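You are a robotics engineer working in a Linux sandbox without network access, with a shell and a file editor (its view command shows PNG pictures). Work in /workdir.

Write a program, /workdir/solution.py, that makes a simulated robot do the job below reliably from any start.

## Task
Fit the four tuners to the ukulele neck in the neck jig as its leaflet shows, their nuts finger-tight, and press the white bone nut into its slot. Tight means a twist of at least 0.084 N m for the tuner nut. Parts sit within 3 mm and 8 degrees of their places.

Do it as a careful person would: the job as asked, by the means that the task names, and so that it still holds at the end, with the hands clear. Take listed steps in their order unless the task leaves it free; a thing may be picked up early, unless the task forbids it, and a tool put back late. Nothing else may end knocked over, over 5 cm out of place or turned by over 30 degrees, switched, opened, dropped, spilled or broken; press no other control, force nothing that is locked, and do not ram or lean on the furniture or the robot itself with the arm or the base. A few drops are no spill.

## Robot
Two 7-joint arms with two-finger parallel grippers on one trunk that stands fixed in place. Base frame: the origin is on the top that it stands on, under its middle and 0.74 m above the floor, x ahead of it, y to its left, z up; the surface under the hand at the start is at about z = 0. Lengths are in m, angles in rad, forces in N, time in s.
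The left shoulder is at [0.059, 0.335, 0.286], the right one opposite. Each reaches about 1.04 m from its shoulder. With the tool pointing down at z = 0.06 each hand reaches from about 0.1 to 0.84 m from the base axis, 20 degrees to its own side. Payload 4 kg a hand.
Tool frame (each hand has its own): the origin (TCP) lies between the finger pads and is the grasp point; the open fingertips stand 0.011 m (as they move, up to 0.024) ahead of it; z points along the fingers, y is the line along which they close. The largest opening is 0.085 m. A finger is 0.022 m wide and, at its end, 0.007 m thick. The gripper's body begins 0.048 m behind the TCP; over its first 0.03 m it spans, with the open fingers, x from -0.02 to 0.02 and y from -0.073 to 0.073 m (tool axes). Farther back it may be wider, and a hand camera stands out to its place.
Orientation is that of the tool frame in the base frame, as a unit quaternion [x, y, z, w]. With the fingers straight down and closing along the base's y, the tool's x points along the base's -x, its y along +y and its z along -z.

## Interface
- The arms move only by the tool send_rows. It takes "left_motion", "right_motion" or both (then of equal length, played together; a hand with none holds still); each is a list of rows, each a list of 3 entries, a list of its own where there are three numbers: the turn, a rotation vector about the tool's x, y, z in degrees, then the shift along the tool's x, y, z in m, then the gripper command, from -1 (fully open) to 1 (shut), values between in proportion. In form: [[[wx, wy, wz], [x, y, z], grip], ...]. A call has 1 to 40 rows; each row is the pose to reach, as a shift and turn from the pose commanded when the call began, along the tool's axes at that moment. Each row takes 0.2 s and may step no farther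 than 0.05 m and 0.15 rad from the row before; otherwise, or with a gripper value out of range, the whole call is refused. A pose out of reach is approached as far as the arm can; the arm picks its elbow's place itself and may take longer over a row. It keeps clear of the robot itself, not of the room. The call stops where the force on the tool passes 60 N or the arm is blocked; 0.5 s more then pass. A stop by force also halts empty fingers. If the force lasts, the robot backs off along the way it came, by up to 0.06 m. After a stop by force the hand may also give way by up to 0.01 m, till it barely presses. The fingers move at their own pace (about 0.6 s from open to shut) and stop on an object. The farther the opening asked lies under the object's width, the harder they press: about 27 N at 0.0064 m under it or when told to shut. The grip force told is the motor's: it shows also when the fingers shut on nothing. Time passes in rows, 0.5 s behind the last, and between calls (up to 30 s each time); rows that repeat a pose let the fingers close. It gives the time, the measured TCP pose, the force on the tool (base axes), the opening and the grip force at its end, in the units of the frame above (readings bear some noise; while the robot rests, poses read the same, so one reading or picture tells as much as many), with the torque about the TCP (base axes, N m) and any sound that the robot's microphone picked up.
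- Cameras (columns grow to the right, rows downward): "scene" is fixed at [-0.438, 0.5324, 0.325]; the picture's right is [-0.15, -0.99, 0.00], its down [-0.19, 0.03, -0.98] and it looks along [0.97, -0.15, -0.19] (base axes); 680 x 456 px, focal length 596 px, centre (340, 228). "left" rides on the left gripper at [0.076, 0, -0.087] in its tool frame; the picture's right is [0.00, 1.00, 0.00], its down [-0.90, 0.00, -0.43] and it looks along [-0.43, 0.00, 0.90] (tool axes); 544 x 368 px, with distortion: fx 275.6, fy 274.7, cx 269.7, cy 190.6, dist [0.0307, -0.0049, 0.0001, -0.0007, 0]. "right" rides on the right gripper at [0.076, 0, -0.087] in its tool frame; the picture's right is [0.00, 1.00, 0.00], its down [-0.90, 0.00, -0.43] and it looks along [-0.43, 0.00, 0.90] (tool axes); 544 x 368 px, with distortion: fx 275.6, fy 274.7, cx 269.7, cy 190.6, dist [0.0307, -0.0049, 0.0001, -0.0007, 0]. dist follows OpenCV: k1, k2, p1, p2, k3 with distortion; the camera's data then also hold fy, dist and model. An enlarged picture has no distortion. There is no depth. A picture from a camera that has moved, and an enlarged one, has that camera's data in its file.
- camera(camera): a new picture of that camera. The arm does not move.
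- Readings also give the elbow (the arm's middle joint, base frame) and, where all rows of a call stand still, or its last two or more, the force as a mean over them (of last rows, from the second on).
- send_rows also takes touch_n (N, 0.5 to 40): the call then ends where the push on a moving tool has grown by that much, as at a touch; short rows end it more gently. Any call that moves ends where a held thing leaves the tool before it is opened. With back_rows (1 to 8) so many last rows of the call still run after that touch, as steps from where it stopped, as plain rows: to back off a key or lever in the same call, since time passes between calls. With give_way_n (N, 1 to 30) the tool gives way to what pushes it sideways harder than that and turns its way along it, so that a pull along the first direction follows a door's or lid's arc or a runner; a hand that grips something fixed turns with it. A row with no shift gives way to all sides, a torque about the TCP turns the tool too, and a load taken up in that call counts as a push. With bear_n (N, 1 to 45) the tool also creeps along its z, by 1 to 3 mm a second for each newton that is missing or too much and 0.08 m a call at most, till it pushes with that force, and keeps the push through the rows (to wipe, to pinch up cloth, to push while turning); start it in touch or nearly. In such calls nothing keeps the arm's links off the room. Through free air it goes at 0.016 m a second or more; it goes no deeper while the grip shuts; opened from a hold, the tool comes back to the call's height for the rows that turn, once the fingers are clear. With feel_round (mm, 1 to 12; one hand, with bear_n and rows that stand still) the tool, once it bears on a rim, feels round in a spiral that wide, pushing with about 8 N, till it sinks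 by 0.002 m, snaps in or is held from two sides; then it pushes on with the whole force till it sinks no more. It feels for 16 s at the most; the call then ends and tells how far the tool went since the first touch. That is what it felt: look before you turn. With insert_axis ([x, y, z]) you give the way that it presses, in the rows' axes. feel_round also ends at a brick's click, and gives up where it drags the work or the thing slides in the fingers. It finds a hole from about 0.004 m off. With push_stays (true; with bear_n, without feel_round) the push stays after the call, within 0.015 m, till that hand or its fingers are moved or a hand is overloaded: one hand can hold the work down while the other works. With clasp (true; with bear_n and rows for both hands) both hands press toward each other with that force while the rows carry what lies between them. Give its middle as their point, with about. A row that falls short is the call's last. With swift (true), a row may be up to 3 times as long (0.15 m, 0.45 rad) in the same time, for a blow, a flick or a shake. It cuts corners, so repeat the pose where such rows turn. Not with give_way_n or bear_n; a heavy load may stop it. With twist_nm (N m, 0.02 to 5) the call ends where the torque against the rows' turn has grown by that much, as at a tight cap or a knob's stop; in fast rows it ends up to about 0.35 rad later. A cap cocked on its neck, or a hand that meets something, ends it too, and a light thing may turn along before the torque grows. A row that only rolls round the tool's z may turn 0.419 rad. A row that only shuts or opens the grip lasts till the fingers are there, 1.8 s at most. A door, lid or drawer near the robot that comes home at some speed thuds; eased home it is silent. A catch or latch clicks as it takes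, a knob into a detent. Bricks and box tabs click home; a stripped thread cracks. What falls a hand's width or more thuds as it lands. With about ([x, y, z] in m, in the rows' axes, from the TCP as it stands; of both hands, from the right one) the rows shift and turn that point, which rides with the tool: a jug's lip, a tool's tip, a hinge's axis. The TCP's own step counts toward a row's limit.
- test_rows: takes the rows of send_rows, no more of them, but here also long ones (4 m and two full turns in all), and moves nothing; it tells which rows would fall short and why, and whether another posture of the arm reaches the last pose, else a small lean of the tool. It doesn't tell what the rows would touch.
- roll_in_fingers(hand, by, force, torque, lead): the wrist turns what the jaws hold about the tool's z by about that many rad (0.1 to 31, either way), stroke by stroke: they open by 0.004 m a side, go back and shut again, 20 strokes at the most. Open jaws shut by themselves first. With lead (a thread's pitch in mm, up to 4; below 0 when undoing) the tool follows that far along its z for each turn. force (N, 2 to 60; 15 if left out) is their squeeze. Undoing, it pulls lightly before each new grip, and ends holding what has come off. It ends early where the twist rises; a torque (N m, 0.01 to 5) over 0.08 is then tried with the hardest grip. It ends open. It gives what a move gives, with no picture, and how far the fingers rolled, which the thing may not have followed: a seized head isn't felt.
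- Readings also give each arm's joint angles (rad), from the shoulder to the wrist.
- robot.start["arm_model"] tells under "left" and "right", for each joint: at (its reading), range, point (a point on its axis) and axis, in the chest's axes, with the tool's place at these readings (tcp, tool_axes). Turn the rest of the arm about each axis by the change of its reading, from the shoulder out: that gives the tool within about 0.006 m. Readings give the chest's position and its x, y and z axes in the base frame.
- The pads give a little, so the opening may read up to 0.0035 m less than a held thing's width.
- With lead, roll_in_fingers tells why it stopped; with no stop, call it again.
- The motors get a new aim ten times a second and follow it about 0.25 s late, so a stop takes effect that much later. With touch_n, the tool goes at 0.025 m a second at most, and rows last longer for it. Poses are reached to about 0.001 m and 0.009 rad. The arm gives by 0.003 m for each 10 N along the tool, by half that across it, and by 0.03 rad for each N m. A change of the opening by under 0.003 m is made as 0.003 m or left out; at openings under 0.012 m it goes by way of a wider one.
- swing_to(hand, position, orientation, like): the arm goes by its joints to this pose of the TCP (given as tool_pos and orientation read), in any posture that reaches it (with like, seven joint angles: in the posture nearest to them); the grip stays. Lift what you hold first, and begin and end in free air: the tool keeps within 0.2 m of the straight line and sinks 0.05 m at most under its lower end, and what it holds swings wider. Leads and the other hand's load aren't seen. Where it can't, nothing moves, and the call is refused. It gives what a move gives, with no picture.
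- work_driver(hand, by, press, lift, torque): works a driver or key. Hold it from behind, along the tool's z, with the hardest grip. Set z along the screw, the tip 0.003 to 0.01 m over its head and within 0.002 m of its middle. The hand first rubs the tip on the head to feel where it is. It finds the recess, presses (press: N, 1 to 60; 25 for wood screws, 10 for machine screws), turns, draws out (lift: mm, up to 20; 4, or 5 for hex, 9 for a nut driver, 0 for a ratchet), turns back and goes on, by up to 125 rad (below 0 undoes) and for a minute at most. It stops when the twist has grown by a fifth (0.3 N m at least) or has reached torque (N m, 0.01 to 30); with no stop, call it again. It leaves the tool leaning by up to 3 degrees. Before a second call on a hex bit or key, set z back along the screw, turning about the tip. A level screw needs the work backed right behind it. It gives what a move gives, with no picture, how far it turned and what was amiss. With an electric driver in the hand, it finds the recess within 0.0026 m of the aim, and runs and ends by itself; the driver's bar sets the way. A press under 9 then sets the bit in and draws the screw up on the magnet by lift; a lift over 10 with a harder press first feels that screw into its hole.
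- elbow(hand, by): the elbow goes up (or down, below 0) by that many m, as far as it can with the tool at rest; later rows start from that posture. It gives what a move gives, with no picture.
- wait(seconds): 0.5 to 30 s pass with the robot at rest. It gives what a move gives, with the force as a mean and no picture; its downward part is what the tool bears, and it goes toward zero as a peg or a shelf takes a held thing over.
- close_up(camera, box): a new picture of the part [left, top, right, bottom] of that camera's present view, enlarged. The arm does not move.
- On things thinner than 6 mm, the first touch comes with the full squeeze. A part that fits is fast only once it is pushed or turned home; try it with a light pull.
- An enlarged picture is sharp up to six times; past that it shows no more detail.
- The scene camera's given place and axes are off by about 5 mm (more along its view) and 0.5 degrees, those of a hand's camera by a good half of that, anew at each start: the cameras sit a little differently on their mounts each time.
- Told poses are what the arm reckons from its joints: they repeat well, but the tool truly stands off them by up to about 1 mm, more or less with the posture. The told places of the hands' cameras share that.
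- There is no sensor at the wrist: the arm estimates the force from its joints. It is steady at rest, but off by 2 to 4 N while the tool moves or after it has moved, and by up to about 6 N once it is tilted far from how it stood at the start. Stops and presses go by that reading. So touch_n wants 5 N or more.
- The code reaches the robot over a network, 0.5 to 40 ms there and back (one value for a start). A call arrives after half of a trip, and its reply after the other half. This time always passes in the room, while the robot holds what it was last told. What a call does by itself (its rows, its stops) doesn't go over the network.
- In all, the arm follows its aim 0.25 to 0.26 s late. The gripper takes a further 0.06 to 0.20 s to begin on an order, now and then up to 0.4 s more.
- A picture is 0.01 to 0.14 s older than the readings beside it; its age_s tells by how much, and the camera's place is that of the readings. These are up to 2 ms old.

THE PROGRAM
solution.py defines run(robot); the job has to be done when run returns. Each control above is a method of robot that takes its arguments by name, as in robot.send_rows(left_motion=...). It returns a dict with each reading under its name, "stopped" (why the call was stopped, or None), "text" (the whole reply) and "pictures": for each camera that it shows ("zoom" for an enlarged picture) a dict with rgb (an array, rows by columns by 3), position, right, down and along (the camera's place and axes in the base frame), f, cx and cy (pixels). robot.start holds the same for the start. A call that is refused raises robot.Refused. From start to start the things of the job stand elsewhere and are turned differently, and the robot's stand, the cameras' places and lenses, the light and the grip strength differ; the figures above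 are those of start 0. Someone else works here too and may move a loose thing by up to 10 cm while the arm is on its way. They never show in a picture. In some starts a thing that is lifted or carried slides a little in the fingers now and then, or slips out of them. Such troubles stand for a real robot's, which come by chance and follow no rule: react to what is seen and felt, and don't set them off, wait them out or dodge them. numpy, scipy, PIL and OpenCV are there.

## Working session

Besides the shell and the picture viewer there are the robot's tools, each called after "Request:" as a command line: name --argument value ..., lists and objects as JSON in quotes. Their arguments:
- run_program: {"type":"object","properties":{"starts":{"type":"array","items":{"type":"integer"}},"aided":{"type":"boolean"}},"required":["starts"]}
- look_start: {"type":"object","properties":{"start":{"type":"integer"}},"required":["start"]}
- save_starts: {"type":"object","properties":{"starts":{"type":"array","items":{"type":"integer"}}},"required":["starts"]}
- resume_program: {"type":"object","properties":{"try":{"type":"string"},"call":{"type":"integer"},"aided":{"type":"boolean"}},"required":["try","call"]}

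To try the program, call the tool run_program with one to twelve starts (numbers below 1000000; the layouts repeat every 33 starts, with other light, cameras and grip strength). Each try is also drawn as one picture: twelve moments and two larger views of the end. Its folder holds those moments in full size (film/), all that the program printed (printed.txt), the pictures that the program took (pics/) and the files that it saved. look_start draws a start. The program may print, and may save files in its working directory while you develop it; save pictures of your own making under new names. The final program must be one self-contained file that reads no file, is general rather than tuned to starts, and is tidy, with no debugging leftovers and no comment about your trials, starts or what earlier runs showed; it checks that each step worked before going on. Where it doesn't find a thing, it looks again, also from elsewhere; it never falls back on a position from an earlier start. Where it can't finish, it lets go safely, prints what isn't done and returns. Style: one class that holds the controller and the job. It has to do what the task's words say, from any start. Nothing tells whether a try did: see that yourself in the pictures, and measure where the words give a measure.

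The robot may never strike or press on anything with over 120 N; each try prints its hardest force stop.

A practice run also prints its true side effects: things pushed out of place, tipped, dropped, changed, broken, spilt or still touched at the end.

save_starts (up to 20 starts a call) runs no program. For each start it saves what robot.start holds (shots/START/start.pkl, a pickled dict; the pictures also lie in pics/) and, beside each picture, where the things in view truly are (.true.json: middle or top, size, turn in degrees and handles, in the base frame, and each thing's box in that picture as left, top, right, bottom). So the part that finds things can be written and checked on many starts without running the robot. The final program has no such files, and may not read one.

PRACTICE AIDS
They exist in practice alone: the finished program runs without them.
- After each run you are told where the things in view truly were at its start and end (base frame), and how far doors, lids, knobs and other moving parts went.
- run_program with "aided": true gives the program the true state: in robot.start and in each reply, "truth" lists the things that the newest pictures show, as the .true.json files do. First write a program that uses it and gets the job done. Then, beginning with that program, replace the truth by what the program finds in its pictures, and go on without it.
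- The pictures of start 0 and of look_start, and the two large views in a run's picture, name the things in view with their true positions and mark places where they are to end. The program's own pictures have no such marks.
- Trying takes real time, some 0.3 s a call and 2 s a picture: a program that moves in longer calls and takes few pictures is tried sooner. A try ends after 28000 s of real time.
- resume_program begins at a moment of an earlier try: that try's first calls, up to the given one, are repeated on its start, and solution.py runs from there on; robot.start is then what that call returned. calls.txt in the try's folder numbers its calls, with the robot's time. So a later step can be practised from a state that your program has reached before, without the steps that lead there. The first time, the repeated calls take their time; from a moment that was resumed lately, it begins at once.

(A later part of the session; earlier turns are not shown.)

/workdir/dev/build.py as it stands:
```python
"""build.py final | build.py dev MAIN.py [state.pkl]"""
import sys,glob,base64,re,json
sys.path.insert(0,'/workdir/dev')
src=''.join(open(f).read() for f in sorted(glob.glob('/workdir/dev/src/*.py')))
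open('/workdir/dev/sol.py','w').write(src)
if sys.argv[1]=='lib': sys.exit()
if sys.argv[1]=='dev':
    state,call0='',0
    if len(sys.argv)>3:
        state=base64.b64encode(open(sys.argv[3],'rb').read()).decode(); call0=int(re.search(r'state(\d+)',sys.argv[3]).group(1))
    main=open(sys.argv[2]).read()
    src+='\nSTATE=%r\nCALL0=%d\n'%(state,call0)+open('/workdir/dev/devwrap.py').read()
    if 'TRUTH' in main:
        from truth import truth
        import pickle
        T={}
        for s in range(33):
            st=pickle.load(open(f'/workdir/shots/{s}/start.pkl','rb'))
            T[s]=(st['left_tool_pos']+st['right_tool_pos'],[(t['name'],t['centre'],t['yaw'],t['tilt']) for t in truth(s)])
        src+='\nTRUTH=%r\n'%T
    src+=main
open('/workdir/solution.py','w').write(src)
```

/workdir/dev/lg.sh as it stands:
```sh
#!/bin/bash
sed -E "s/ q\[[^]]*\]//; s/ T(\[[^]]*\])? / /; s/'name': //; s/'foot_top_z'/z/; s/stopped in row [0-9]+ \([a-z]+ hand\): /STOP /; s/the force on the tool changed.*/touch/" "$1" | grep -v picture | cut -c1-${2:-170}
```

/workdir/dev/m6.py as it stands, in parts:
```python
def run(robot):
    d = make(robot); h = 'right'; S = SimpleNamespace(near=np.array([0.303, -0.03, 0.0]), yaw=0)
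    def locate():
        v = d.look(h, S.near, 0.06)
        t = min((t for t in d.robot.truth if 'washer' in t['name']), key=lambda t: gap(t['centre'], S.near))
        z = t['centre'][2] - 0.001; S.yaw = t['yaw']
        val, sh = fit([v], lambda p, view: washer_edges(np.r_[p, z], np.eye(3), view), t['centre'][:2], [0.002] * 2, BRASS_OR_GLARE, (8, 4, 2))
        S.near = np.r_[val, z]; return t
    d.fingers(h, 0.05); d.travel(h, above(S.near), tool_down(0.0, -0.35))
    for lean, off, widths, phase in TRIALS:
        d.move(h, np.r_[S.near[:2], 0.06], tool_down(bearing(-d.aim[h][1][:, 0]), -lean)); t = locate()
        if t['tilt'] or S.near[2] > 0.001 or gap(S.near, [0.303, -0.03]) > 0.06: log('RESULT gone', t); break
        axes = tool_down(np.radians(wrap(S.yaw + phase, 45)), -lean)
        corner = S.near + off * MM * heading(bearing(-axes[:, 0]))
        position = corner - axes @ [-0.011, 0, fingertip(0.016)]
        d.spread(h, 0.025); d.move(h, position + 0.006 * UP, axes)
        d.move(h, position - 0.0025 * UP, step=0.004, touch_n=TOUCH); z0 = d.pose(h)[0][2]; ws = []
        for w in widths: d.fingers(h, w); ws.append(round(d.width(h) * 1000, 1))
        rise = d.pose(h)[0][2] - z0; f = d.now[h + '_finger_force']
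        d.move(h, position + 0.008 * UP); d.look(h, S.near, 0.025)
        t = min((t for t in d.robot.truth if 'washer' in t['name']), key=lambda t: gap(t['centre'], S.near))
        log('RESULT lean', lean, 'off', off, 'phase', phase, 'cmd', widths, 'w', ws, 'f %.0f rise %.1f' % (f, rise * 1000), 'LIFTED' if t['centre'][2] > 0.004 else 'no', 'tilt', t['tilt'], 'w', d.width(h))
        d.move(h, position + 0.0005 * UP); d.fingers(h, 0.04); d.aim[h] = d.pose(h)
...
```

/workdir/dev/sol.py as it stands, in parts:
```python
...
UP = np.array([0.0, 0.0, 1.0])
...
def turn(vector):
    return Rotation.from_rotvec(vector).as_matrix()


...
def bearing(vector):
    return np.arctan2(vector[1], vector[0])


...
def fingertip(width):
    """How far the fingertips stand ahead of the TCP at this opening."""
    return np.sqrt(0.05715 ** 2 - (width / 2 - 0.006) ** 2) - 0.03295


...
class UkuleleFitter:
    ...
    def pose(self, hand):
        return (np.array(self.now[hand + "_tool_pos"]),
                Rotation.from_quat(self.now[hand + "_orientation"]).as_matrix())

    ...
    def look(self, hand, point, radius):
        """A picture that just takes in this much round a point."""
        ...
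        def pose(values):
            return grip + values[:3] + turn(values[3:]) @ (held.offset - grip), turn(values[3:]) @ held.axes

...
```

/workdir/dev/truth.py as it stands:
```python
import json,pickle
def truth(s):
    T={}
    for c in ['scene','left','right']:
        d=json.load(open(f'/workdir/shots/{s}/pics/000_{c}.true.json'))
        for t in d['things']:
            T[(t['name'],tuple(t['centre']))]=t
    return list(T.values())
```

```bash
cd /workdir; grep RESULT runs/019_start23/log.txt; grep -h "RESULT" runs/01[5-8]_start23/log.txt | head -40; for d in runs/014_start* runs/018_start23; do echo $d; grep -A6 "^grasp .* washer" $d/log.txt | grep -E "^grasp|w0.01[0-9]+ f[1-9]" | sed -E 's/ q\[.*//' | cut -c1-150 | head -30; done
```

```text
RESULT lean 0.35 off 0 phase 0 cmd (0.019, 0.013) w [18.0, 12.9] f 0 rise 1.9 no tilt 0 w 0.0129
RESULT lean 0.35 off 0 phase 22.5 cmd (0.019, 0.013) w [19.2, 14.4] f 3 rise 0.4 LIFTED tilt 0 w 0.0144
RESULT lean 0.35 off 2 phase 0 cmd (0.019, 0.013) w [17.1, 14.1] f 4 rise 0.4 no tilt 0 w 0.012
RESULT lean 0.35 off 2 phase 22.5 cmd (0.019, 0.013) w [18.0, 14.4] f 5 rise 0.4 LIFTED tilt 0 w 0.0144
RESULT lean 0.35 off -2 phase 0 cmd (0.019, 0.013) w [18.0, 13.2] f 2 rise 0.2 no tilt 0 w 0.012
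RESULT lean 0.35 off -2 phase 22.5 cmd (0.019, 0.013) w [17.1, 14.4] f 3 rise 0.2 LIFTED tilt 0 w 0.0147
RESULT lean 0.6 off 0 phase 0 cmd (0.019, 0.013) w [17.7, 15.3] f 6 rise 0.4 no tilt 0 w 0.0132
RESULT lean 0.6 off 0 phase 22.5 cmd (0.019, 0.013) w [18.9, 14.7] f 4 rise 0.1 LIFTED tilt 0 w 0.0147
RESULT lean 0.6 off 2 phase 0 cmd (0.019, 0.013) w [18.0, 13.2] f 0 rise 0.3 no tilt 0 w 0.0129
RESULT lean 0.6 off 2 phase 22.5 cmd (0.019, 0.013) w [18.9, 14.7] f 3 rise 0.4 LIFTED tilt 0 w 0.0147
RESULT lean 0.6 off -2 phase 0 cmd (0.019, 0.013) w [19.5, 12.9] f 4 rise 1.0 no tilt 0 w 0.0105
RESULT lean 0.6 off -2 phase 22.5 cmd (0.019, 0.013) w [17.1, 14.7] f 3 rise 0.3 LIFTED tilt 0 w 0.0147
RESULT lean 0.15 off 0 phase 0 cmd (0.019, 0.013) w [19.2, 11.7] f 1 rise 1.5 no tilt 0 w 0.0111
RESULT lean 0.15 off 0 phase 22.5 cmd (0.019, 0.013) w [18.9, 14.4] f 7 rise 0.3 LIFTED tilt 0 w 0.0144
RESULT lean 0.78 off 0 phase 0 cmd (0.019, 0.013) w [19.5, 12.3] f 6 rise 0.3 no tilt 0 w 0.0132
RESULT lean 0.78 off 0 phase 22.5 cmd (0.019, 0.013) w [17.7, 14.7] f 9 rise 0.3 LIFTED tilt 0 w 0.0147
RESULT lean 0.35 off 0 phase 0 cmd (0.019, 0.013, 0.0) w [18.0, 12.9, 0.0] f 20 rise 1.6 LIFTED tilt 0 w 0.0
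RESULT lean 0.35 off 0 phase 22.5 cmd (0.019, 0.013, 0.0) w [17.7, 14.7, 14.4] f 24 rise 0.3 LIFTED tilt 0 w 0.0144
RESULT lean 0.6 off 0 phase 0 cmd (0.019, 0.013, 0.0) w [18.0, 13.2, 0.0] f 18 rise 0.6 LIFTED tilt 0 w 0.0
RESULT lean 0.6 off 0 phase 22.5 cmd (0.019, 0.013, 0.0) w [17.7, 14.7, 14.7] f 24 rise 0.3 LIFTED tilt 0 w 0.0147
runs/014_start0
grasp left washer [0.5731 0.2896 0.0367] z axis [ 0.  0. -1.] 
#130 t237.0 send_ l n1  p[0.5728, 0.2892, 0.0365] F[-1.3, 0.3, 0.1] T w0.0161 f27
#131 t238.3 send_ l n4  p[0.5727, 0.2891, 0.0919] F[-0.2, -0.6, -0.7] T w0.0161 f27
grasped True
#132 t239.8 swing l n0  p[0.6059, 0.4074, 0.0921] F[-1.4, -1.3, 0.3] T w0.0161 f27
grasp left washer [0.4883 0.2046 0.0367] z axis [ 0.  0. -1.] 
#149 t258.4 send_ l n1  p[0.4886, 0.2043, 0.0365] F[-0.6, 0.8, 0.8] T w0.0161 f27
#150 t259.8 send_ l n4  p[0.4885, 0.2044, 0.0925] F[0.1, 0.4, 0.5] T w0.0161 f27
grasped True
#151 t261.9 swing l n0  p[0.5778, 0.4359, 0.0918] F[-1.1, 0.4, 0.1] T w0.0161 f27
grasp left washer [0.5229 0.2275 0.0367] z axis [ 0.  0. -1.] 
#167 t279.2 send_ l n1  p[0.5225, 0.2271, 0.0365] F[-1.0, -1.0, 1.0] T w0.0161 f27
#168 t280.5 send_ l n4  p[0.5224, 0.2276, 0.0925] F[0.1, 0.1, 1.1] T w0.0161 f27
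grasped True
#169 t282.5 swing l n0  p[0.6397, 0.4411, 0.092] F[-1.1, 0.0, 0.9] T w0.0161 f27
grasp left washer [0.56   0.2592 0.035 ] z axis [ 0.  0. -1.] tilted
#191 t306.5 send_ l n1  p[0.5603, 0.2592, 0.0348] F[-1.0, -0.1, 2.2] T w0.0148 f26
#192 t307.8 send_ l n4  p[0.5601, 0.259, 0.0922] F[-1.3, 0.1, 0.4] T w0.0148 f27
grasped True
#193 t309.5 swing l n0  p[0.6126, 0.4429, 0.0919] F[-0.8, 0.9, 0.9] T w0.0148 f27
runs/014_start23
grasp left washer [ 0.3868 -0.0321  0.0351] z axis [ 0.  0. -1.] tilted
#130 t233.8 send_ l n1  p[0.3869, -0.0315, 0.0348] F[1.2, 2.4, 0.5] T w0.0147 f24
#131 t235.2 send_ l n4  p[0.3875, -0.0322, 0.0927] F[0.7, 2.3, 0.2] T w0.0147 f24
grasped True
#132 t237.9 swing l n0  p[0.3192, 0.0967, 0.0922] F[1.5, 1.3, 0.5] T w0.0147 f24
grasp left washer [ 0.4006 -0.1017  0.0302] z axis [ 0.  0. -1.] 
grasped False
grasp left washer [ 0.4075 -0.102   0.0302] z axis [ 0.  0. -1.] 
grasped False
grasp left washer [ 0.4088 -0.1019  0.0302] z axis [ 0.  0. -1.] 
grasped False
grasp left washer [ 0.4084 -0.1023  0.0302] z axis [ 0.  0. -1.] 
grasped False
grasp left washer [ 0.4082 -0.1027  0.0302] z axis [ 0.  0. -1.] 
grasped False
grasp left washer [ 0.4056 -0.1031  0.0302] z axis [ 0.  0. -1.] 
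grasped False
grasp left washer [ 0.3959 -0.1789  0.0302] z axis [ 0.  0. -1.] 
grasped False
grasp left washer [ 0.3956 -0.179   0.0302] z axis [ 0.  0. -1.] 
grasped False
runs/014_start5
runs/014_start6
grasp left washer [ 0.4002 -0.2206  0.0367] z axis [ 0.  0. -1.] 
#137 t250.8 send_ l n1  p[0.4, -0.2212, 0.0362] F[0.6, 1.2, 1.6] T w0.0160 f31
#138 t252.1 send_ l n4  p[0.4004, -0.2204, 0.092] F[1.0, 0.4, -1.0] T w0.0160 f30
grasped True
#139 t255.1 swing l n0  p[0.3408, -0.0345, 0.0923] F[-0.2, -0.5, -0.5] T w0.0160 f31
grasp right washer [ 0.4045 -0.2794  0.0302] z axis [ 0.  0. -1.] 
grasped False
grasp right washer [ 0.406  -0.2799  0.0302] z axis [ 0.  0. -1.] 
grasped False
grasp right washer [ 0.4034 -0.2795  0.0302] z axis [ 0.  0. -1.] 
grasped False
grasp right washer [ 0.4026 -0.2764  0.0242] z axis [ 0.  0. -1.] 
grasped False
grasp right washer [ 0.4023 -0.2795  0.0302] z axis [ 0.  0. -1.] 
grasped False
grasp right washer [ 0.4037 -0.2796  0.0287] z axis [ 0.  0. -1.] tilted
grasped False
grasp right washer [ 0.4036 -0.2791  0.0302] z axis [ 0.  0. -1.] 
grasped False
runs/018_start23
grasp right washer [ 0.3831 -0.0305  0.0332] z axis [ 0.3272 -0.2866 -0.9004] offset [ 1.5876 -0.1075 22.5696]
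grasped False
grasp right washer [ 0.3995 -0.1048  0.0325] z axis [ 0.      0.3429 -0.9394] offset [-10.3429   0.      24.4044]
grasped False
grasp right washer [ 0.3953 -0.1743  0.0325] z axis [-0.     -0.3429 -0.9394] offset [-10.3429   0.      24.4044]
grasped False
grasp right washer [ 0.3964 -0.0613  0.0323] z axis [ 0.  0. -1.] offset [-8.4644  0.0653 22.5482]
#184 t348.3 send_ r n1  p[0.3964, -0.0612, 0.0322] F[-1.3, 0.1, -0.9] T w0.0159 f24
#185 t349.6 send_ r n4  p[0.3964, -0.0611, 0.0923] F[0.4, -0.6, -1.2] T w0.0159 f24
grasped True
#186 t353.0 swing r n0  p[0.3373, 0.0637, 0.0922] F[0.0, 1.9, 0.0] T w0.0153 f24
grasp right washer [ 0.3998 -0.1049  0.0325] z axis [ 0.      0.3429 -0.9394] offset [-10.3429   0.      24.4044]
grasped False
grasp right washer [ 0.3944 -0.1741  0.0325] z axis [-0.     -0.3429 -0.9394] offset [-10.3429   0.      24.4044]
grasped False
grasp right washer [ 0.3682 -0.0312  0.0265] z axis [-0.3312  0.0887 -0.9394] offset [-10.3429   0.      24.4044]
grasped False
grasp right washer [ 0.3972 -0.1042  0.0325] z axis [ 0.      0.3429 -0.9394] offset [-10.3429   0.      24.4044]
grasped False
grasp right washer [ 0.3682 -0.0304  0.0265] z axis [-0.3312  0.0887 -0.9394] offset [-10.3429   0.      24.4044]
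grasped False
grasp right washer [ 0.3973 -0.1043  0.0325] z axis [ 0.      0.3429 -0.9394] offset [-10.3429   0.      24.4044]
grasped False
```

```bash
cd /workdir; sed -i '/^TRIALS/d' dev/m6.py; echo "TRIALS = [(0.35, off, G, phase) for off in (0, 1.5) for phase in (4, 8, 12, 16, 19, 26, 29, 33, 37, 41)] + [(0.6, 1, G, phase) for phase in (4, 8, 12, 16, 29, 33, 37, 41)]" >> dev/m6.py; sed -i "s/'phase', phase,/'phase', phase, 'yaw', S.yaw, '->', t['yaw'],/" dev/m6.py; ls runs/018_start23/state*; python3 dev/build.py dev dev/m6.py runs/018_start23/state0289.pkl
```

```text
runs/018_start23/state0113.pkl
runs/018_start23/state0193.pkl
runs/018_start23/state0289.pkl
```

Request:
resume_program --try "018_start23" --call 289 --aided true

```text
start 23: the program ran to its end; ended at 757 s after 282 calls; force stops 0; side effects: none; picture: runs/020_start23/film.png
truly, at the start (base frame, m): ukulele neck middle [0.431, 0.314, 0.011], turned -87.0 degrees; ukulele tuner middle [0.178, 0.089, 0.021], turned -25.0 degrees; brass tuner washer middle [0.39, -0.037, 0.012], turned -100.0 degrees; ukulele tuner middle [0.199, -0.208, 0.021], turned 86.0 degrees; brass tuner washer middle [0.397, -0.07, 0.011], turned -89.0 degrees; ukulele tuner middle [0.474, -0.082, 0.021], turned 115.0 degrees; brass tuner washer middle [0.401, -0.108, 0.007], turned -89.0 degrees; ukulele tuner middle [0.27, -0.04, 0.021], turned 68.0 degrees; brass tuner washer middle [0.397, -0.173, 0.007], turned -92.0 degrees; tuner nut middle [0.328, -0.105, 0.003], turned -125.0 degrees; tuner nut middle [0.279, -0.148, 0.003], turned -175.0 degrees; tuner nut middle [0.348, -0.203, 0.003], turned -178.0 degrees; white bone nut middle [0.487, -0.216, 0.005], turned 32.0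 degrees; tuner leaflet middle [0.622, 0.063, 0.133], turned -91.0 degrees; maple spacer middle [0.362, -0.35, 0.016], turned -90.0 degrees; cream slug coil middle [0.425, -0.39, 0.006], turned -90.0 degrees
truly, at the end (base frame, m): ukulele neck middle [0.32, 0.213, 0.034], turned -90.0 degrees; ukulele tuner middle [0.352, 0.114, 0.033], turned -90.0 degrees; brass tuner washer middle [0.293, -0.023, 0.001], turned -174.0 degrees; ukulele tuner middle [0.288, 0.114, 0.033], turned 90.0 degrees; ukulele tuner middle [0.288, 0.066, 0.033], turned 91.0 degrees; tuner nut middle [0.328, -0.105, 0.003], turned -125.0 degrees; tuner nut middle [0.279, -0.148, 0.003], turned -175.0 degrees; bar magnet middle [0.32, -0.35, 0.016], turned -90.0 degrees; maple spacer middle [0.278, -0.35, 0.016], turned -90.0 degrees; tuner leaflet middle [0.622, 0.063, 0.133], turned -91.0 degrees; maple spacer middle [0.362, -0.35, 0.016], turned -90.0 degrees; cream slug coil middle [0.425, -0.39, 0.006], turned -90.0 degrees
```

```bash
cd /workdir; grep RESULT runs/020_start23/log.txt
```

```text
RESULT lean 0.35 off 0 phase 4 yaw -165.0 -> -165.0 cmd (0.019, 0.013) w [18.0, 14.1] f 3 rise 0.8 no tilt 0 w 0.0123
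RESULT lean 0.35 off 0 phase 8 yaw -164.0 -> -168.0 cmd (0.019, 0.013) w [18.0, 14.7] f 3 rise 0.4 no tilt 0 w 0.0129
RESULT lean 0.35 off 0 phase 12 yaw -168.0 -> -169.0 cmd (0.019, 0.013) w [19.2, 13.2] f 0 rise 1.2 no tilt 0 w 0.0129
RESULT lean 0.35 off 0 phase 16 yaw -169.0 -> -172.0 cmd (0.019, 0.013) w [19.5, 14.7] f 3 rise 0.4 LIFTED tilt 0 w 0.0147
RESULT lean 0.35 off 0 phase 19 yaw -172.0 -> -172.0 cmd (0.019, 0.013) w [19.2, 14.4] f 3 rise 0.4 LIFTED tilt 0 w 0.0144
RESULT lean 0.35 off 0 phase 26 yaw -172.0 -> -172.0 cmd (0.019, 0.013) w [18.0, 14.7] f 3 rise 0.4 no tilt 0 w 0.0129
RESULT lean 0.35 off 0 phase 29 yaw -171.0 -> -169.0 cmd (0.019, 0.013) w [18.0, 14.7] f 4 rise 0.4 no tilt 0 w 0.0
RESULT lean 0.35 off 0 phase 33 yaw -169.0 -> -168.0 cmd (0.019, 0.013) w [18.0, 14.7] f 5 rise 0.2 no tilt 0 w 0.012
RESULT lean 0.35 off 0 phase 37 yaw -168.0 -> -165.0 cmd (0.019, 0.013) w [18.0, 14.7] f 5 rise 0.5 no tilt 0 w 0.0129
RESULT lean 0.35 off 0 phase 41 yaw -165.0 -> -160.0 cmd (0.019, 0.013) w [17.7, 14.7] f 4 rise 0.6 no tilt 0 w 0.012
RESULT lean 0.35 off 1.5 phase 4 yaw -159.0 -> -160.0 cmd (0.019, 0.013) w [19.2, 9.9] f 1 rise 1.5 no tilt 0 w 0.0123
RESULT lean 0.35 off 1.5 phase 8 yaw -160.0 -> -161.0 cmd (0.019, 0.013) w [18.3, 14.4] f 3 rise 0.2 no tilt 0 w 0.0129
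RESULT lean 0.35 off 1.5 phase 12 yaw -161.0 -> -162.0 cmd (0.019, 0.013) w [19.5, 13.2] f 0 rise 1.3 no tilt 0 w 0.0129
RESULT lean 0.35 off 1.5 phase 16 yaw -162.0 -> -164.0 cmd (0.019, 0.013) w [18.0, 14.7] f 2 rise 0.3 LIFTED tilt 0 w 0.0144
RESULT lean 0.35 off 1.5 phase 19 yaw -164.0 -> -165.0 cmd (0.019, 0.013) w [18.3, 14.7] f 6 rise 0.4 LIFTED tilt 1 w 0.0147
RESULT lean 0.35 off 1.5 phase 26 yaw -165.0 -> -165.0 cmd (0.019, 0.013) w [19.2, 14.4] f 2 rise 0.4 LIFTED tilt 0 w 0.0144
RESULT lean 0.35 off 1.5 phase 29 yaw -165.0 -> -162.0 cmd (0.019, 0.013) w [18.0, 14.4] f 6 rise 0.4 LIFTED tilt 0 w 0.0144
RESULT lean 0.35 off 1.5 phase 33 yaw -162.0 -> -162.0 cmd (0.019, 0.013) w [17.7, 14.4] f 3 rise 0.4 no tilt 0 w 0.0129
RESULT lean 0.35 off 1.5 phase 37 yaw -162.0 -> -163.0 cmd (0.019, 0.013) w [17.7, 13.5] f 3 rise 0.7 no tilt 0 w 0.0117
RESULT lean 0.35 off 1.5 phase 41 yaw -164.0 -> -164.0 cmd (0.019, 0.013) w [16.5, 14.4] f 4 rise 0.5 no tilt 0 w 0.0123
RESULT lean 0.6 off 1 phase 4 yaw -164.0 -> -165.0 cmd (0.019, 0.013) w [18.0, 12.9] f 0 rise 1.8 no tilt 0 w 0.0129
RESULT lean 0.6 off 1 phase 8 yaw -165.0 -> -164.0 cmd (0.019, 0.013) w [17.1, 12.9] f 0 rise 1.7 no tilt 0 w 0.0129
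RESULT lean 0.6 off 1 phase 12 yaw -165.0 -> -168.0 cmd (0.019, 0.013) w [18.9, 14.7] f 2 rise 0.4 no tilt 0 w 0.0132
RESULT lean 0.6 off 1 phase 16 yaw -168.0 -> -169.0 cmd (0.019, 0.013) w [19.2, 14.7] f 4 rise 0.3 LIFTED tilt 0 w 0.0147
RESULT lean 0.6 off 1 phase 29 yaw -169.0 -> -172.0 cmd (0.019, 0.013) w [18.0, 14.4] f 2 rise 0.1 no tilt 0 w 0.0129
RESULT lean 0.6 off 1 phase 33 yaw -172.0 -> -173.0 cmd (0.019, 0.013) w [17.7, 13.5] f 4 rise 0.2 no tilt 0 w 0.0117
RESULT lean 0.6 off 1 phase 37 yaw -173.0 -> -173.0 cmd (0.019, 0.013) w [17.7, 13.2] f 0 rise 1.8 no tilt 0 w 0.0132
RESULT lean 0.6 off 1 phase 41 yaw -173.0 -> -175.0 cmd (0.019, 0.013) w [19.5, 13.2] f 1 rise 0.7 no tilt 0 w 0.0123
```

```bash
cd /workdir; bash dev/lg.sh runs/020_start23/log.txt 200 | sed -n 1,62p
```

```text
#290 t520.3 send_ r n1  p[0.3678, -0.0305, 0.1703] F[0.2, 0.0, -1.5] w0.0504 f0 
#291 t521.7 swing r n0  p[0.3025, -0.0304, 0.0914] F[-1.9, 0.3, 0.5] w0.0504 f0 
#292 t522.4 send_ r n1  p[0.3029, -0.0303, 0.0598] F[-1.1, -1.3, 1.7] w0.0504 f0 
   truth {'brass tuner washer', 'centre': [0.3, -0.038, 0.001], 'yaw': -165.0, 'tilt': 0, z: [0.0, 0.002]} rel tcp [-17.4154  -7.9335  56.2041]
#294 t523.6 send_ r n3  p[0.2963, -0.038, 0.0319] F[-0.1, -2.0, -0.5] w0.0252 f0 
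#295 t524.7 send_ r n3 {'touch_n': 7.0} p[0.2971, -0.0386, 0.0261] F[0.5, -1.6, 3.7] w0.0252 f0 
#296 t525.6 send_ r n1  p[0.2976, -0.0385, 0.0264] F[0.5, -1.5, 4.6] w0.0180 f2 
#297 t527.0 send_ r n1  p[0.2978, -0.0383, 0.0269] F[0.9, -2.5, 5.7] w0.0141 f3 
#298 t527.9 send_ r n1  p[0.2954, -0.0387, 0.0322] F[-1.5, -1.2, -0.7] w0.0123 f0 STOP the held thing left the tool; the commanded pose is now the measured one
   truth {'brass tuner washer', 'centre': [0.299, -0.038, 0.001], 'yaw': -165.0, 'tilt': 0, z: [0.0, 0.002]} rel tcp [-14.2517  -0.4311  27.9927]
RESULT lean 0.35 off 0 phase 4 yaw -165.0 -> -165.0 cmd (0.019, 0.013) w [18.0, 14.1] f 3 rise 0.8 no tilt 0 w 0.0123
#300 t528.6 send_ r n1  p[0.2972, -0.0385, 0.0279] F[-2.4, -1.2, 2.8] w0.0123 f0 
#301 t529.7 send_ r n1  p[0.2966, -0.0391, 0.0267] F[-1.3, -0.9, 0.4] w0.0405 f0 
#302 t530.4 send_ r n1  p[0.2987, -0.0377, 0.0606] F[-1.5, -1.2, -1.6] w0.0405 f0 
   truth {'brass tuner washer', 'centre': [0.3, -0.038, 0.001], 'yaw': -164.0, 'tilt': 0, z: [0.0, 0.002]} rel tcp [-21.2698  -0.8593  55.6848]
#304 t532.2 send_ r n6  p[0.2967, -0.0376, 0.0332] F[-0.8, -0.6, -0.5] w0.0243 f0 
#305 t533.3 send_ r n3 {'touch_n': 7.0} p[0.2967, -0.0368, 0.0262] F[-1.8, -1.9, 5.0] w0.0243 f0 
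#306 t538.8 send_ r n1  p[0.2972, -0.0368, 0.0264] F[-2.2, -2.2, 5.4] w0.0180 f0 
#307 t540.3 send_ r n1  p[0.2972, -0.037, 0.0266] F[-1.7, -3.2, 7.7] w0.0147 f3 
#308 t541.1 send_ r n1  p[0.2953, -0.0376, 0.0318] F[-1.9, -0.5, -1.5] w0.0129 f0 STOP the held thing left the tool; the commanded pose is now the measured one
   truth {'brass tuner washer', 'centre': [0.3, -0.038, 0.001], 'yaw': -168.0, 'tilt': 0, z: [0.0, 0.002]} rel tcp [-14.8265   1.2077  27.379 ]
RESULT lean 0.35 off 0 phase 8 yaw -164.0 -> -168.0 cmd (0.019, 0.013) w [18.0, 14.7] f 3 rise 0.4 no tilt 0 w 0.0129
#310 t541.9 send_ r n1  p[0.2961, -0.0369, 0.0277] F[-1.3, 0.0, 1.0] w0.0132 f0 
#311 t543.0 send_ r n1  p[0.2959, -0.0372, 0.0268] F[-1.8, -0.1, -0.3] w0.0399 f0 
#312 t543.8 send_ r n1  p[0.2983, -0.0385, 0.0609] F[-0.4, 1.1, -1.1] w0.0399 f0 
   truth {'brass tuner washer', 'centre': [0.3, -0.038, 0.001], 'yaw': -168.0, 'tilt': 0, z: [0.0, 0.002]} rel tcp [-21.8369   1.1007  55.7951]
#314 t544.6 send_ r n1  p[0.2956, -0.0365, 0.0322] F[-0.2, -0.6, -0.2] w0.0249 f0 
#315 t546.1 send_ r n3 {'touch_n': 7.0} p[0.2965, -0.0363, 0.0263] F[1.2, -0.6, 0.4] w0.0252 f1 STOP touch
#316 t547.0 send_ r n1  p[0.2966, -0.0362, 0.0266] F[1.4, 0.0, 0.9] w0.0192 f0 
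#317 t548.4 send_ r n1  p[0.2963, -0.0366, 0.0275] F[1.9, -0.2, 2.3] w0.0132 f0 
#318 t549.1 send_ r n1  p[0.2953, -0.0375, 0.0339] F[-0.2, 0.1, -1.3] w0.0129 f0 
   truth {'brass tuner washer', 'centre': [0.3, -0.038, 0.001], 'yaw': -169.0, 'tilt': 0, z: [0.0, 0.002]} rel tcp [-15.6177   1.2437  29.3136]
RESULT lean 0.35 off 0 phase 12 yaw -168.0 -> -169.0 cmd (0.019, 0.013) w [19.2, 13.2] f 0 rise 1.2 no tilt 0 w 0.0129
#320 t549.9 send_ r n1  p[0.2962, -0.0367, 0.0275] F[-2.1, -0.6, 2.8] w0.0132 f0 
#321 t551.0 send_ r n1  p[0.2963, -0.0366, 0.0265] F[-1.1, 0.3, 0.6] w0.0399 f0 
#322 t551.7 send_ r n1  p[0.2978, -0.0373, 0.0602] F[-0.6, 0.4, -0.1] w0.0399 f0 
   truth {'brass tuner washer', 'centre': [0.3, -0.038, 0.001], 'yaw': -169.0, 'tilt': 0, z: [0.0, 0.002]} rel tcp [-22.4359   0.2037  54.8321]
#324 t552.5 send_ r n1  p[0.2951, -0.037, 0.0327] F[-0.9, -0.9, 1.5] w0.0252 f0 
#325 t553.6 send_ r n3 {'touch_n': 7.0} p[0.2953, -0.0371, 0.0262] F[-1.8, -0.2, 6.1] w0.0255 f0 
#326 t555.1 send_ r n1  p[0.296, -0.0368, 0.0264] F[-1.4, 0.4, 5.1] w0.0195 f0 
#327 t556.7 send_ r n1  p[0.2958, -0.0376, 0.0266] F[-0.8, -1.1, 5.5] w0.0147 f3 
#328 t557.5 send_ r n1  p[0.295, -0.0372, 0.0324] F[-0.6, -1.1, -1.1] w0.0147 f4 
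   truth {'brass tuner washer', 'centre': [0.299, -0.038, 0.007], 'yaw': -172.0, 'tilt': 0, z: [0.006, 0.007]} rel tcp [-12.4278   0.4549  22.5199]
RESULT lean 0.35 off 0 phase 16 yaw -169.0 -> -172.0 cmd (0.019, 0.013) w [19.5, 14.7] f 3 rise 0.4 LIFTED tilt 0 w 0.0147
#330 t558.2 send_ r n1  p[0.2961, -0.0362, 0.027] F[-0.1, -0.2, -0.6] w0.0147 f3 
#331 t559.1 send_ r n1  p[0.296, -0.0363, 0.0269] F[-0.1, -0.1, -0.5] w0.0405 f0 
#332 t559.8 send_ r n1  p[0.2978, -0.0373, 0.06] F[0.0, 1.9, -0.6] w0.0405 f0 
   truth {'brass tuner washer', 'centre': [0.3, -0.037, 0.001], 'yaw': -172.0, 'tilt': 0, z: [0.0, 0.002]} rel tcp [-22.1943   1.1989  54.6983]
#334 t561.1 send_ r n1  p[0.2965, -0.0364, 0.0324] F[-1.2, 0.1, 0.6] w0.0252 f0 
#335 t562.5 send_ r n3 {'touch_n': 7.0} p[0.2958, -0.036, 0.0261] F[-0.7, -0.2, 2.2] w0.0252 f0 STOP touch
#336 t563.4 send_ r n1  p[0.296, -0.0358, 0.0264] F[-0.4, 0.7, 2.3] w0.0192 f0 
#337 t565.0 send_ r n1  p[0.296, -0.036, 0.0265] F[-0.8, 0.2, 1.5] w0.0144 f3 
#338 t565.8 send_ r n1  p[0.2965, -0.037, 0.034] F[0.0, 0.4, -1.2] w0.0144 f2 
   truth {'brass tuner washer', 'centre': [0.301, -0.038, 0.008], 'yaw': -172.0, 'tilt': 0, z: [0.007, 0.009]} rel tcp [-13.2199   0.4627  22.8533]
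RESULT lean 0.35 off 0 phase 19 yaw -172.0 -> -172.0 cmd (0.019, 0.013) w [19.2, 14.4] f 3 rise 0.4 LIFTED tilt 0 w 0.0144
#340 t566.5 send_ r n1  p[0.2959, -0.0366, 0.027] F[-0.1, 0.9, -0.6] w0.0144 f3 
#341 t567.6 send_ r n1  p[0.2955, -0.0365, 0.0269] F[0.1, 1.3, -0.8] w0.0399 f0 
#342 t568.3 send_ r n1  p[0.2987, -0.0372, 0.0601] F[-1.8, 1.5, -0.7] w0.0399 f0 
   truth {'brass tuner washer', 'centre': [0.3, -0.037, 0.001], 'yaw': -172.0, 'tilt': 0, z: [0.0, 0.002]} rel tcp [-21.3524   0.6866  55.1194]
#344 t569.6 send_ r n1  p[0.2959, -0.0369, 0.0322] F[-2.1, 0.8, 2.1] w0.0252 f0 
#345 t570.7 send_ r n3 {'touch_n': 7.0} p[0.2958, -0.0366, 0.0261] F[-1.2, -1.7, 5.6] w0.0252 f0 
#346 t571.6 send_ r n1  p[0.2962, -0.0361, 0.0264] F[-1.3, -1.0, 6.2] w0.0180 f2 
```

```bash
cd /workdir; python3 - <<'E'
s=open('dev/m6.py').read()
s=s[:s.index('TRIALS = [')]
s=s.replace("z0 = d.pose(h)[0][2]; ws = []","z0 = d.pose(h)[0][2]; ws = []; locate(0.02); rel = (S.near - d.pose(h)[0] - d.pose(h)[1] @ [-0.011, 0, fingertip(0.016)]) @ turn(UP * bearing(-axes[:, 0])) * 1000")
s=s.replace("def locate():","def locate(r=0.06):").replace("S.near, 0.06)","S.near, r)")
s=s.replace("        rise = d.pose(h)","        d.look(h, S.near, 0.02); rise = d.pose(h)")
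s=s.replace("'cmd', widths,","'rel', rel.round(1),")
s+="TRIALS = [(0, 11, G, phase) for phase in (22.5, 0, 11, 33)] + [(lean, off, G, phase) for lean in (0.1, 0.25, 0.45) for off in (3, 5) for phase in (0, 9, 36)]\n"
open('dev/m6.py','w').write(s)
E
python3 dev/build.py dev dev/m6.py runs/018_start23/state0289.pkl
```

```text
(no output)
```

Request:
resume_program --try "018_start23" --call 289 --aided true

```text
start 23: the program ran to its end; ended at 708 s after 266 calls; force stops 0; side effects: none; picture: runs/021_start23/film.png
truly, at the start (base frame, m): ukulele neck middle [0.431, 0.314, 0.011], turned -87.0 degrees; ukulele tuner middle [0.178, 0.089, 0.021], turned -25.0 degrees; brass tuner washer middle [0.39, -0.037, 0.012], turned -100.0 degrees; ukulele tuner middle [0.199, -0.208, 0.021], turned 86.0 degrees; brass tuner washer middle [0.397, -0.07, 0.011], turned -89.0 degrees; ukulele tuner middle [0.474, -0.082, 0.021], turned 115.0 degrees; brass tuner washer middle [0.401, -0.108, 0.007], turned -89.0 degrees; ukulele tuner middle [0.27, -0.04, 0.021], turned 68.0 degrees; brass tuner washer middle [0.397, -0.173, 0.007], turned -92.0 degrees; tuner nut middle [0.328, -0.105, 0.003], turned -125.0 degrees; tuner nut middle [0.279, -0.148, 0.003], turned -175.0 degrees; tuner nut middle [0.348, -0.203, 0.003], turned -178.0 degrees; white bone nut middle [0.487, -0.216, 0.005], turned 32.0 degrees; tuner leaflet middle [0.622, 0.063, 0.133], turned -91.0 degrees; maple spacer middle [0.362, -0.35, 0.016], turned -90.0 degrees; cream slug coil middle [0.425, -0.39, 0.006], turned -90.0 degrees
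truly, at the end (base frame, m): ukulele neck middle [0.32, 0.213, 0.034], turned -90.0 degrees; ukulele tuner middle [0.352, 0.114, 0.033], turned -90.0 degrees; brass tuner washer middle [0.292, -0.036, 0.001], turned -162.0 degrees; ukulele tuner middle [0.351, 0.066, 0.033], turned -90.0 degrees; ukulele tuner middle [0.288, 0.114, 0.033], turned 90.0 degrees; ukulele tuner middle [0.288, 0.066, 0.033], turned 91.0 degrees; tuner nut middle [0.328, -0.105, 0.003], turned -125.0 degrees; tuner nut middle [0.279, -0.148, 0.003], turned -175.0 degrees; white bone nut middle [0.487, -0.216, 0.005], turned 32.0 degrees; maple spacer middle [0.278, -0.35, 0.016], turned -90.0 degrees; bar magnet middle [0.32, -0.35, 0.016], turned -90.0 degrees; maple spacer middle [0.362, -0.35, 0.016], turned -90.0 degrees; tuner leaflet middle [0.622, 0.063, 0.133], turned -91.0 degrees; cream slug coil middle [0.425, -0.39, 0.006], turned -90.0 degrees
```

```bash
cd /workdir; grep RESULT runs/021_start23/log.txt
```

```text
RESULT lean 0 off 11 phase 22.5 yaw -165.0 -> -165.0 rel [-9.7 -0.7  0.4] w [17.7, 12.3] f 1 rise 1.5 no tilt 0 w 0.0117
RESULT lean 0 off 11 phase 0 yaw -165.0 -> -165.0 rel [-10.7   0.3   0.4] w [19.5, 13.2] f 0 rise 1.7 no tilt 0 w 0.0135
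RESULT lean 0 off 11 phase 11 yaw -162.0 -> -162.0 rel [-10.5  -0.4   0.4] w [19.2, 12.0] f 2 rise 1.7 no tilt 0 w 0.0111
RESULT lean 0 off 11 phase 33 yaw -162.0 -> -162.0 rel [-10.5  -0.7   0.2] w [19.2, 13.5] f 1 rise 1.4 no tilt 0 w 0.0132
RESULT lean 0.1 off 3 phase 0 yaw -162.0 -> -162.0 rel [-2.7  0.4  0.5] w [18.0, 12.9] f 5 rise 1.2 no tilt 0 w 0.0108
RESULT lean 0.1 off 3 phase 9 yaw -162.0 -> -164.0 rel [-2.3 -0.4  0.6] w [19.2, 12.0] f 1 rise 1.4 no tilt 0 w 0.0141
RESULT lean 0.1 off 3 phase 36 yaw -165.0 -> -164.0 rel [-1.7 -0.5  0.4] w [17.7, 15.3] f 6 rise 0.4 no tilt 0 w 0.0117
RESULT lean 0.1 off 5 phase 0 yaw -164.0 -> -164.0 rel [-4.6  0.1  0.2] w [18.0, 12.0] f 2 rise 1.0 no tilt 0 w 0.0141
RESULT lean 0.1 off 5 phase 9 yaw -164.0 -> -166.0 rel [-4.2  1.2  0.6] w [17.1, 12.9] f 0 rise 1.5 no tilt 0 w 0.0123
RESULT lean 0.1 off 5 phase 36 yaw -166.0 -> -165.0 rel [-4.9 -0.4  0.5] w [17.7, 12.9] f 0 rise 1.6 no tilt 0 w 0.0129
RESULT lean 0.25 off 3 phase 0 yaw -165.0 -> -166.0 rel [-3.5 -0.2  0.2] w [18.9, 11.7] f 1 rise 1.2 no tilt 0 w 0.0141
RESULT lean 0.25 off 3 phase 9 yaw -166.0 -> -165.0 rel [-3.4 -0.3  0.3] w [18.0, 12.9] f 4 rise 0.7 no tilt 0 w 0.0111
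RESULT lean 0.25 off 3 phase 36 yaw -165.0 -> -166.0 rel [-1.7 -0.4  0.3] w [19.2, 11.7] f 2 rise 1.3 no tilt 0 w 0.0141
RESULT lean 0.25 off 5 phase 0 yaw -166.0 -> -166.0 rel [-4.  -0.5  0.3] w [18.0, 13.2] f 3 rise 0.4 no tilt 0 w 0.012
RESULT lean 0.25 off 5 phase 9 yaw -166.0 -> -166.0 rel [-4.8  0.   0.1] w [19.2, 13.2] f 1 rise 0.5 no tilt 0 w 0.0132
RESULT lean 0.25 off 5 phase 36 yaw -166.0 -> -166.0 rel [-4.6 -0.3  0.3] w [19.2, 13.5] f 0 rise 0.5 no tilt 0 w 0.0132
RESULT lean 0.45 off 3 phase 0 yaw -166.0 -> -166.0 rel [-2.8 -0.3  0.3] w [18.0, 12.9] f 3 rise 0.6 no tilt 0 w 0.0111
RESULT lean 0.45 off 3 phase 9 yaw -166.0 -> -165.0 rel [-3.3  0.2  0.2] w [17.7, 12.9] f 3 rise 0.4 no tilt 0 w 0.0117
RESULT lean 0.45 off 3 phase 36 yaw -165.0 -> -166.0 rel [-3.2 -0.5  0.2] w [17.7, 13.5] f 3 rise 0.5 no tilt 0 w 0.0117
RESULT lean 0.45 off 5 phase 0 yaw -166.0 -> -165.0 rel [-3.1 -0.7  0.2] w [19.2, 12.0] f 0 rise 0.5 no tilt 0 w 0.0123
RESULT lean 0.45 off 5 phase 9 yaw -165.0 -> -162.0 rel [-5.3 -0.2  0.1] w [19.2, 13.2] f 0 rise 0.3 no tilt 0 w 0.0132
RESULT lean 0.45 off 5 phase 36 yaw -162.0 -> -162.0 rel [-5.1 -0.4  0.1] w [19.5, 13.2] f 0 rise 0.4 no tilt 0 w 0.0132
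```

```bash
cd /workdir; cat dev/m5.py; for r in 015 016 017; do echo $r; grep -vE "^#|^   truth" runs/${r}_start23/log.txt | cut -c1-170 | head -24; done; python3 dev/util.py 4 0.55 $(ls runs/021_start23/v*.pkl | sed -n '2,3p;6,7p;66,67p;74,75p')
```

```text
def run(robot):
    d = make(robot); h = 'left'
    def true_washer(near):
        d.look(h, np.array([*near[:2], 0.01]), 0.04)
        t = min((t for t in d.robot.truth if 'washer' in t['name']), key=lambda t: gap(t['centre'], near))
        return np.array(t['centre']), t['tilt']
    near = np.array([0.397, -0.173, 0.006])
    d.fingers(h, 0.07)
    d.travel(h, above(near), tool_down(1.57))
    d.rack = np.array([0.3992, -0.0997, 0, 1.572])
    seat = d.seat('washer', POSTS[0])
    for widths, bear, lean in (((0.0215, 0.0185, 0.0152), 0, 0), ((0.0,), 15, 0), ((0.019, 0.013), 25, 0), ((0.0,), 35, 0), ((0.019, 0.013), 0, 0.35), ((0.0,), 15, 0.35)):
        near, tilt = true_washer(near)
        log('==== TRY', widths, bear, lean, near, tilt)
        thing = SimpleNamespace(name='washer', pose=np.r_[near[:2], 0.006, 0, 0, 0], score=1)
        d.known = [t for t in d.known if gap(t.pose, near) > 0.012]
        way = d.easiest([w for w in d.grasps(thing, seat) if w.hand == h])
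        position, axes = way.held.origin
        if lean:
            sense = np.sign((near - position) @ axes[:, 0]) or 1
            for s in (1, -1):
                a = axes @ turn([0, s * lean, 0])
                if (a[:, 0] * sense)[2] < 0: break
            axes = a
            corner = axes @ [0.011 * sense, 0, fingertip(0.02)]
            position = np.r_[near[:2], 0.006] - corner
        d.travel(h, above(position), axes)
        d.spread(h, 0.025); d.move(h, position + 0.01 * UP)
        d.move(h, position - 0.003 * UP, step=0.004, touch_n=TOUCH)
        if bear: d.play(h, [d.aim[h]] * 8, bear_n=bear)
        for w in widths:
            if bear:
                d.spread(h, w); d.play(h, [d.aim[h]] * 6, bear_n=bear)
            else: d.fingers(h, w)
        d.now = d.robot.wait(seconds=0.5)
        d.look(h, near, 0.025)
        d.move(h, position + 0.02 * UP, step=0.01)
        d.look(h, near + 0.02 * UP, 0.025)
        d.move(h, position + 0.004 * UP, step=0.01)
        d.move(h, position, step=0.002, touch_n=5)
        d.fingers(h, 0.025); d.aim[h] = d.pose(h); d.rise(h); d.fingers(h, 0.07)
015
rack [ 0.3992 -0.0997  0.      1.572 ]
==== TRY (0.019, 0.0135) 0.0 [ 0.401 -0.108  0.007] 0
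==== TRY (0.0135,) 0.0 [ 0.402 -0.108  0.007] 0
==== TRY (0.019, 0.012) 0.0 [ 0.404 -0.108  0.007] 0
==== TRY (0.0105,) 0.0 [ 0.408 -0.107  0.007] 0
==== TRY (0.019, 0.0135) 0.001 [ 0.407 -0.107  0.007] 0
016
==== TRY (0.0215, 0.0185, 0.0152) 0 0 [ 0.397 -0.173  0.007] 0
==== TRY (0.0,) 15 0 [ 0.397 -0.173  0.007] 0
==== TRY (0.019, 0.013) 25 0 [ 0.397 -0.175  0.007] 0
==== TRY (0.0,) 35 0 [ 0.395 -0.171  0.007] 0
==== TRY (0.019, 0.013) 0 0.35 [ 0.404 -0.171  0.007] 0
==== TRY (0.0,) 15 0.35 [ 0.405 -0.171  0.007] 0
017
Traceback (most recent call last):
  File "solution.py", line 1313, in run
    try: d.run()
         ~~~~~^^
  File "solution.py", line 1227, in run
    stage()
    ~~~~~^^
  File "solution.py", line 1311, in work
    for name, place in d.steps()[len(d.fitted):9]: d.install(name, place)
                                                   ~~~~~~~~~^^^^^^^^^^^^^
  File "solution.py", line 1289, in install
    s.save('before %s %s' % (name, place)); UkuleleFitter.install(s, name, place)
    ~~~~~~^^^^^^^^^^^^^^^^^^^^^^^^^^^^^^^^
  File "solution.py", line 1299, in save
    pickle.dump(d, open('state%04d.pkl' % s.robot.n, 'wb')); log('== state', s.robot.n, tag)
    ~~~~~~~~~~~^^^^^^^^^^^^^^^^^^^^^^^^^^^^^^^^^^^^^^^^^^^^
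AttributeError: Can't get local object 'run.<locals>.work'
```

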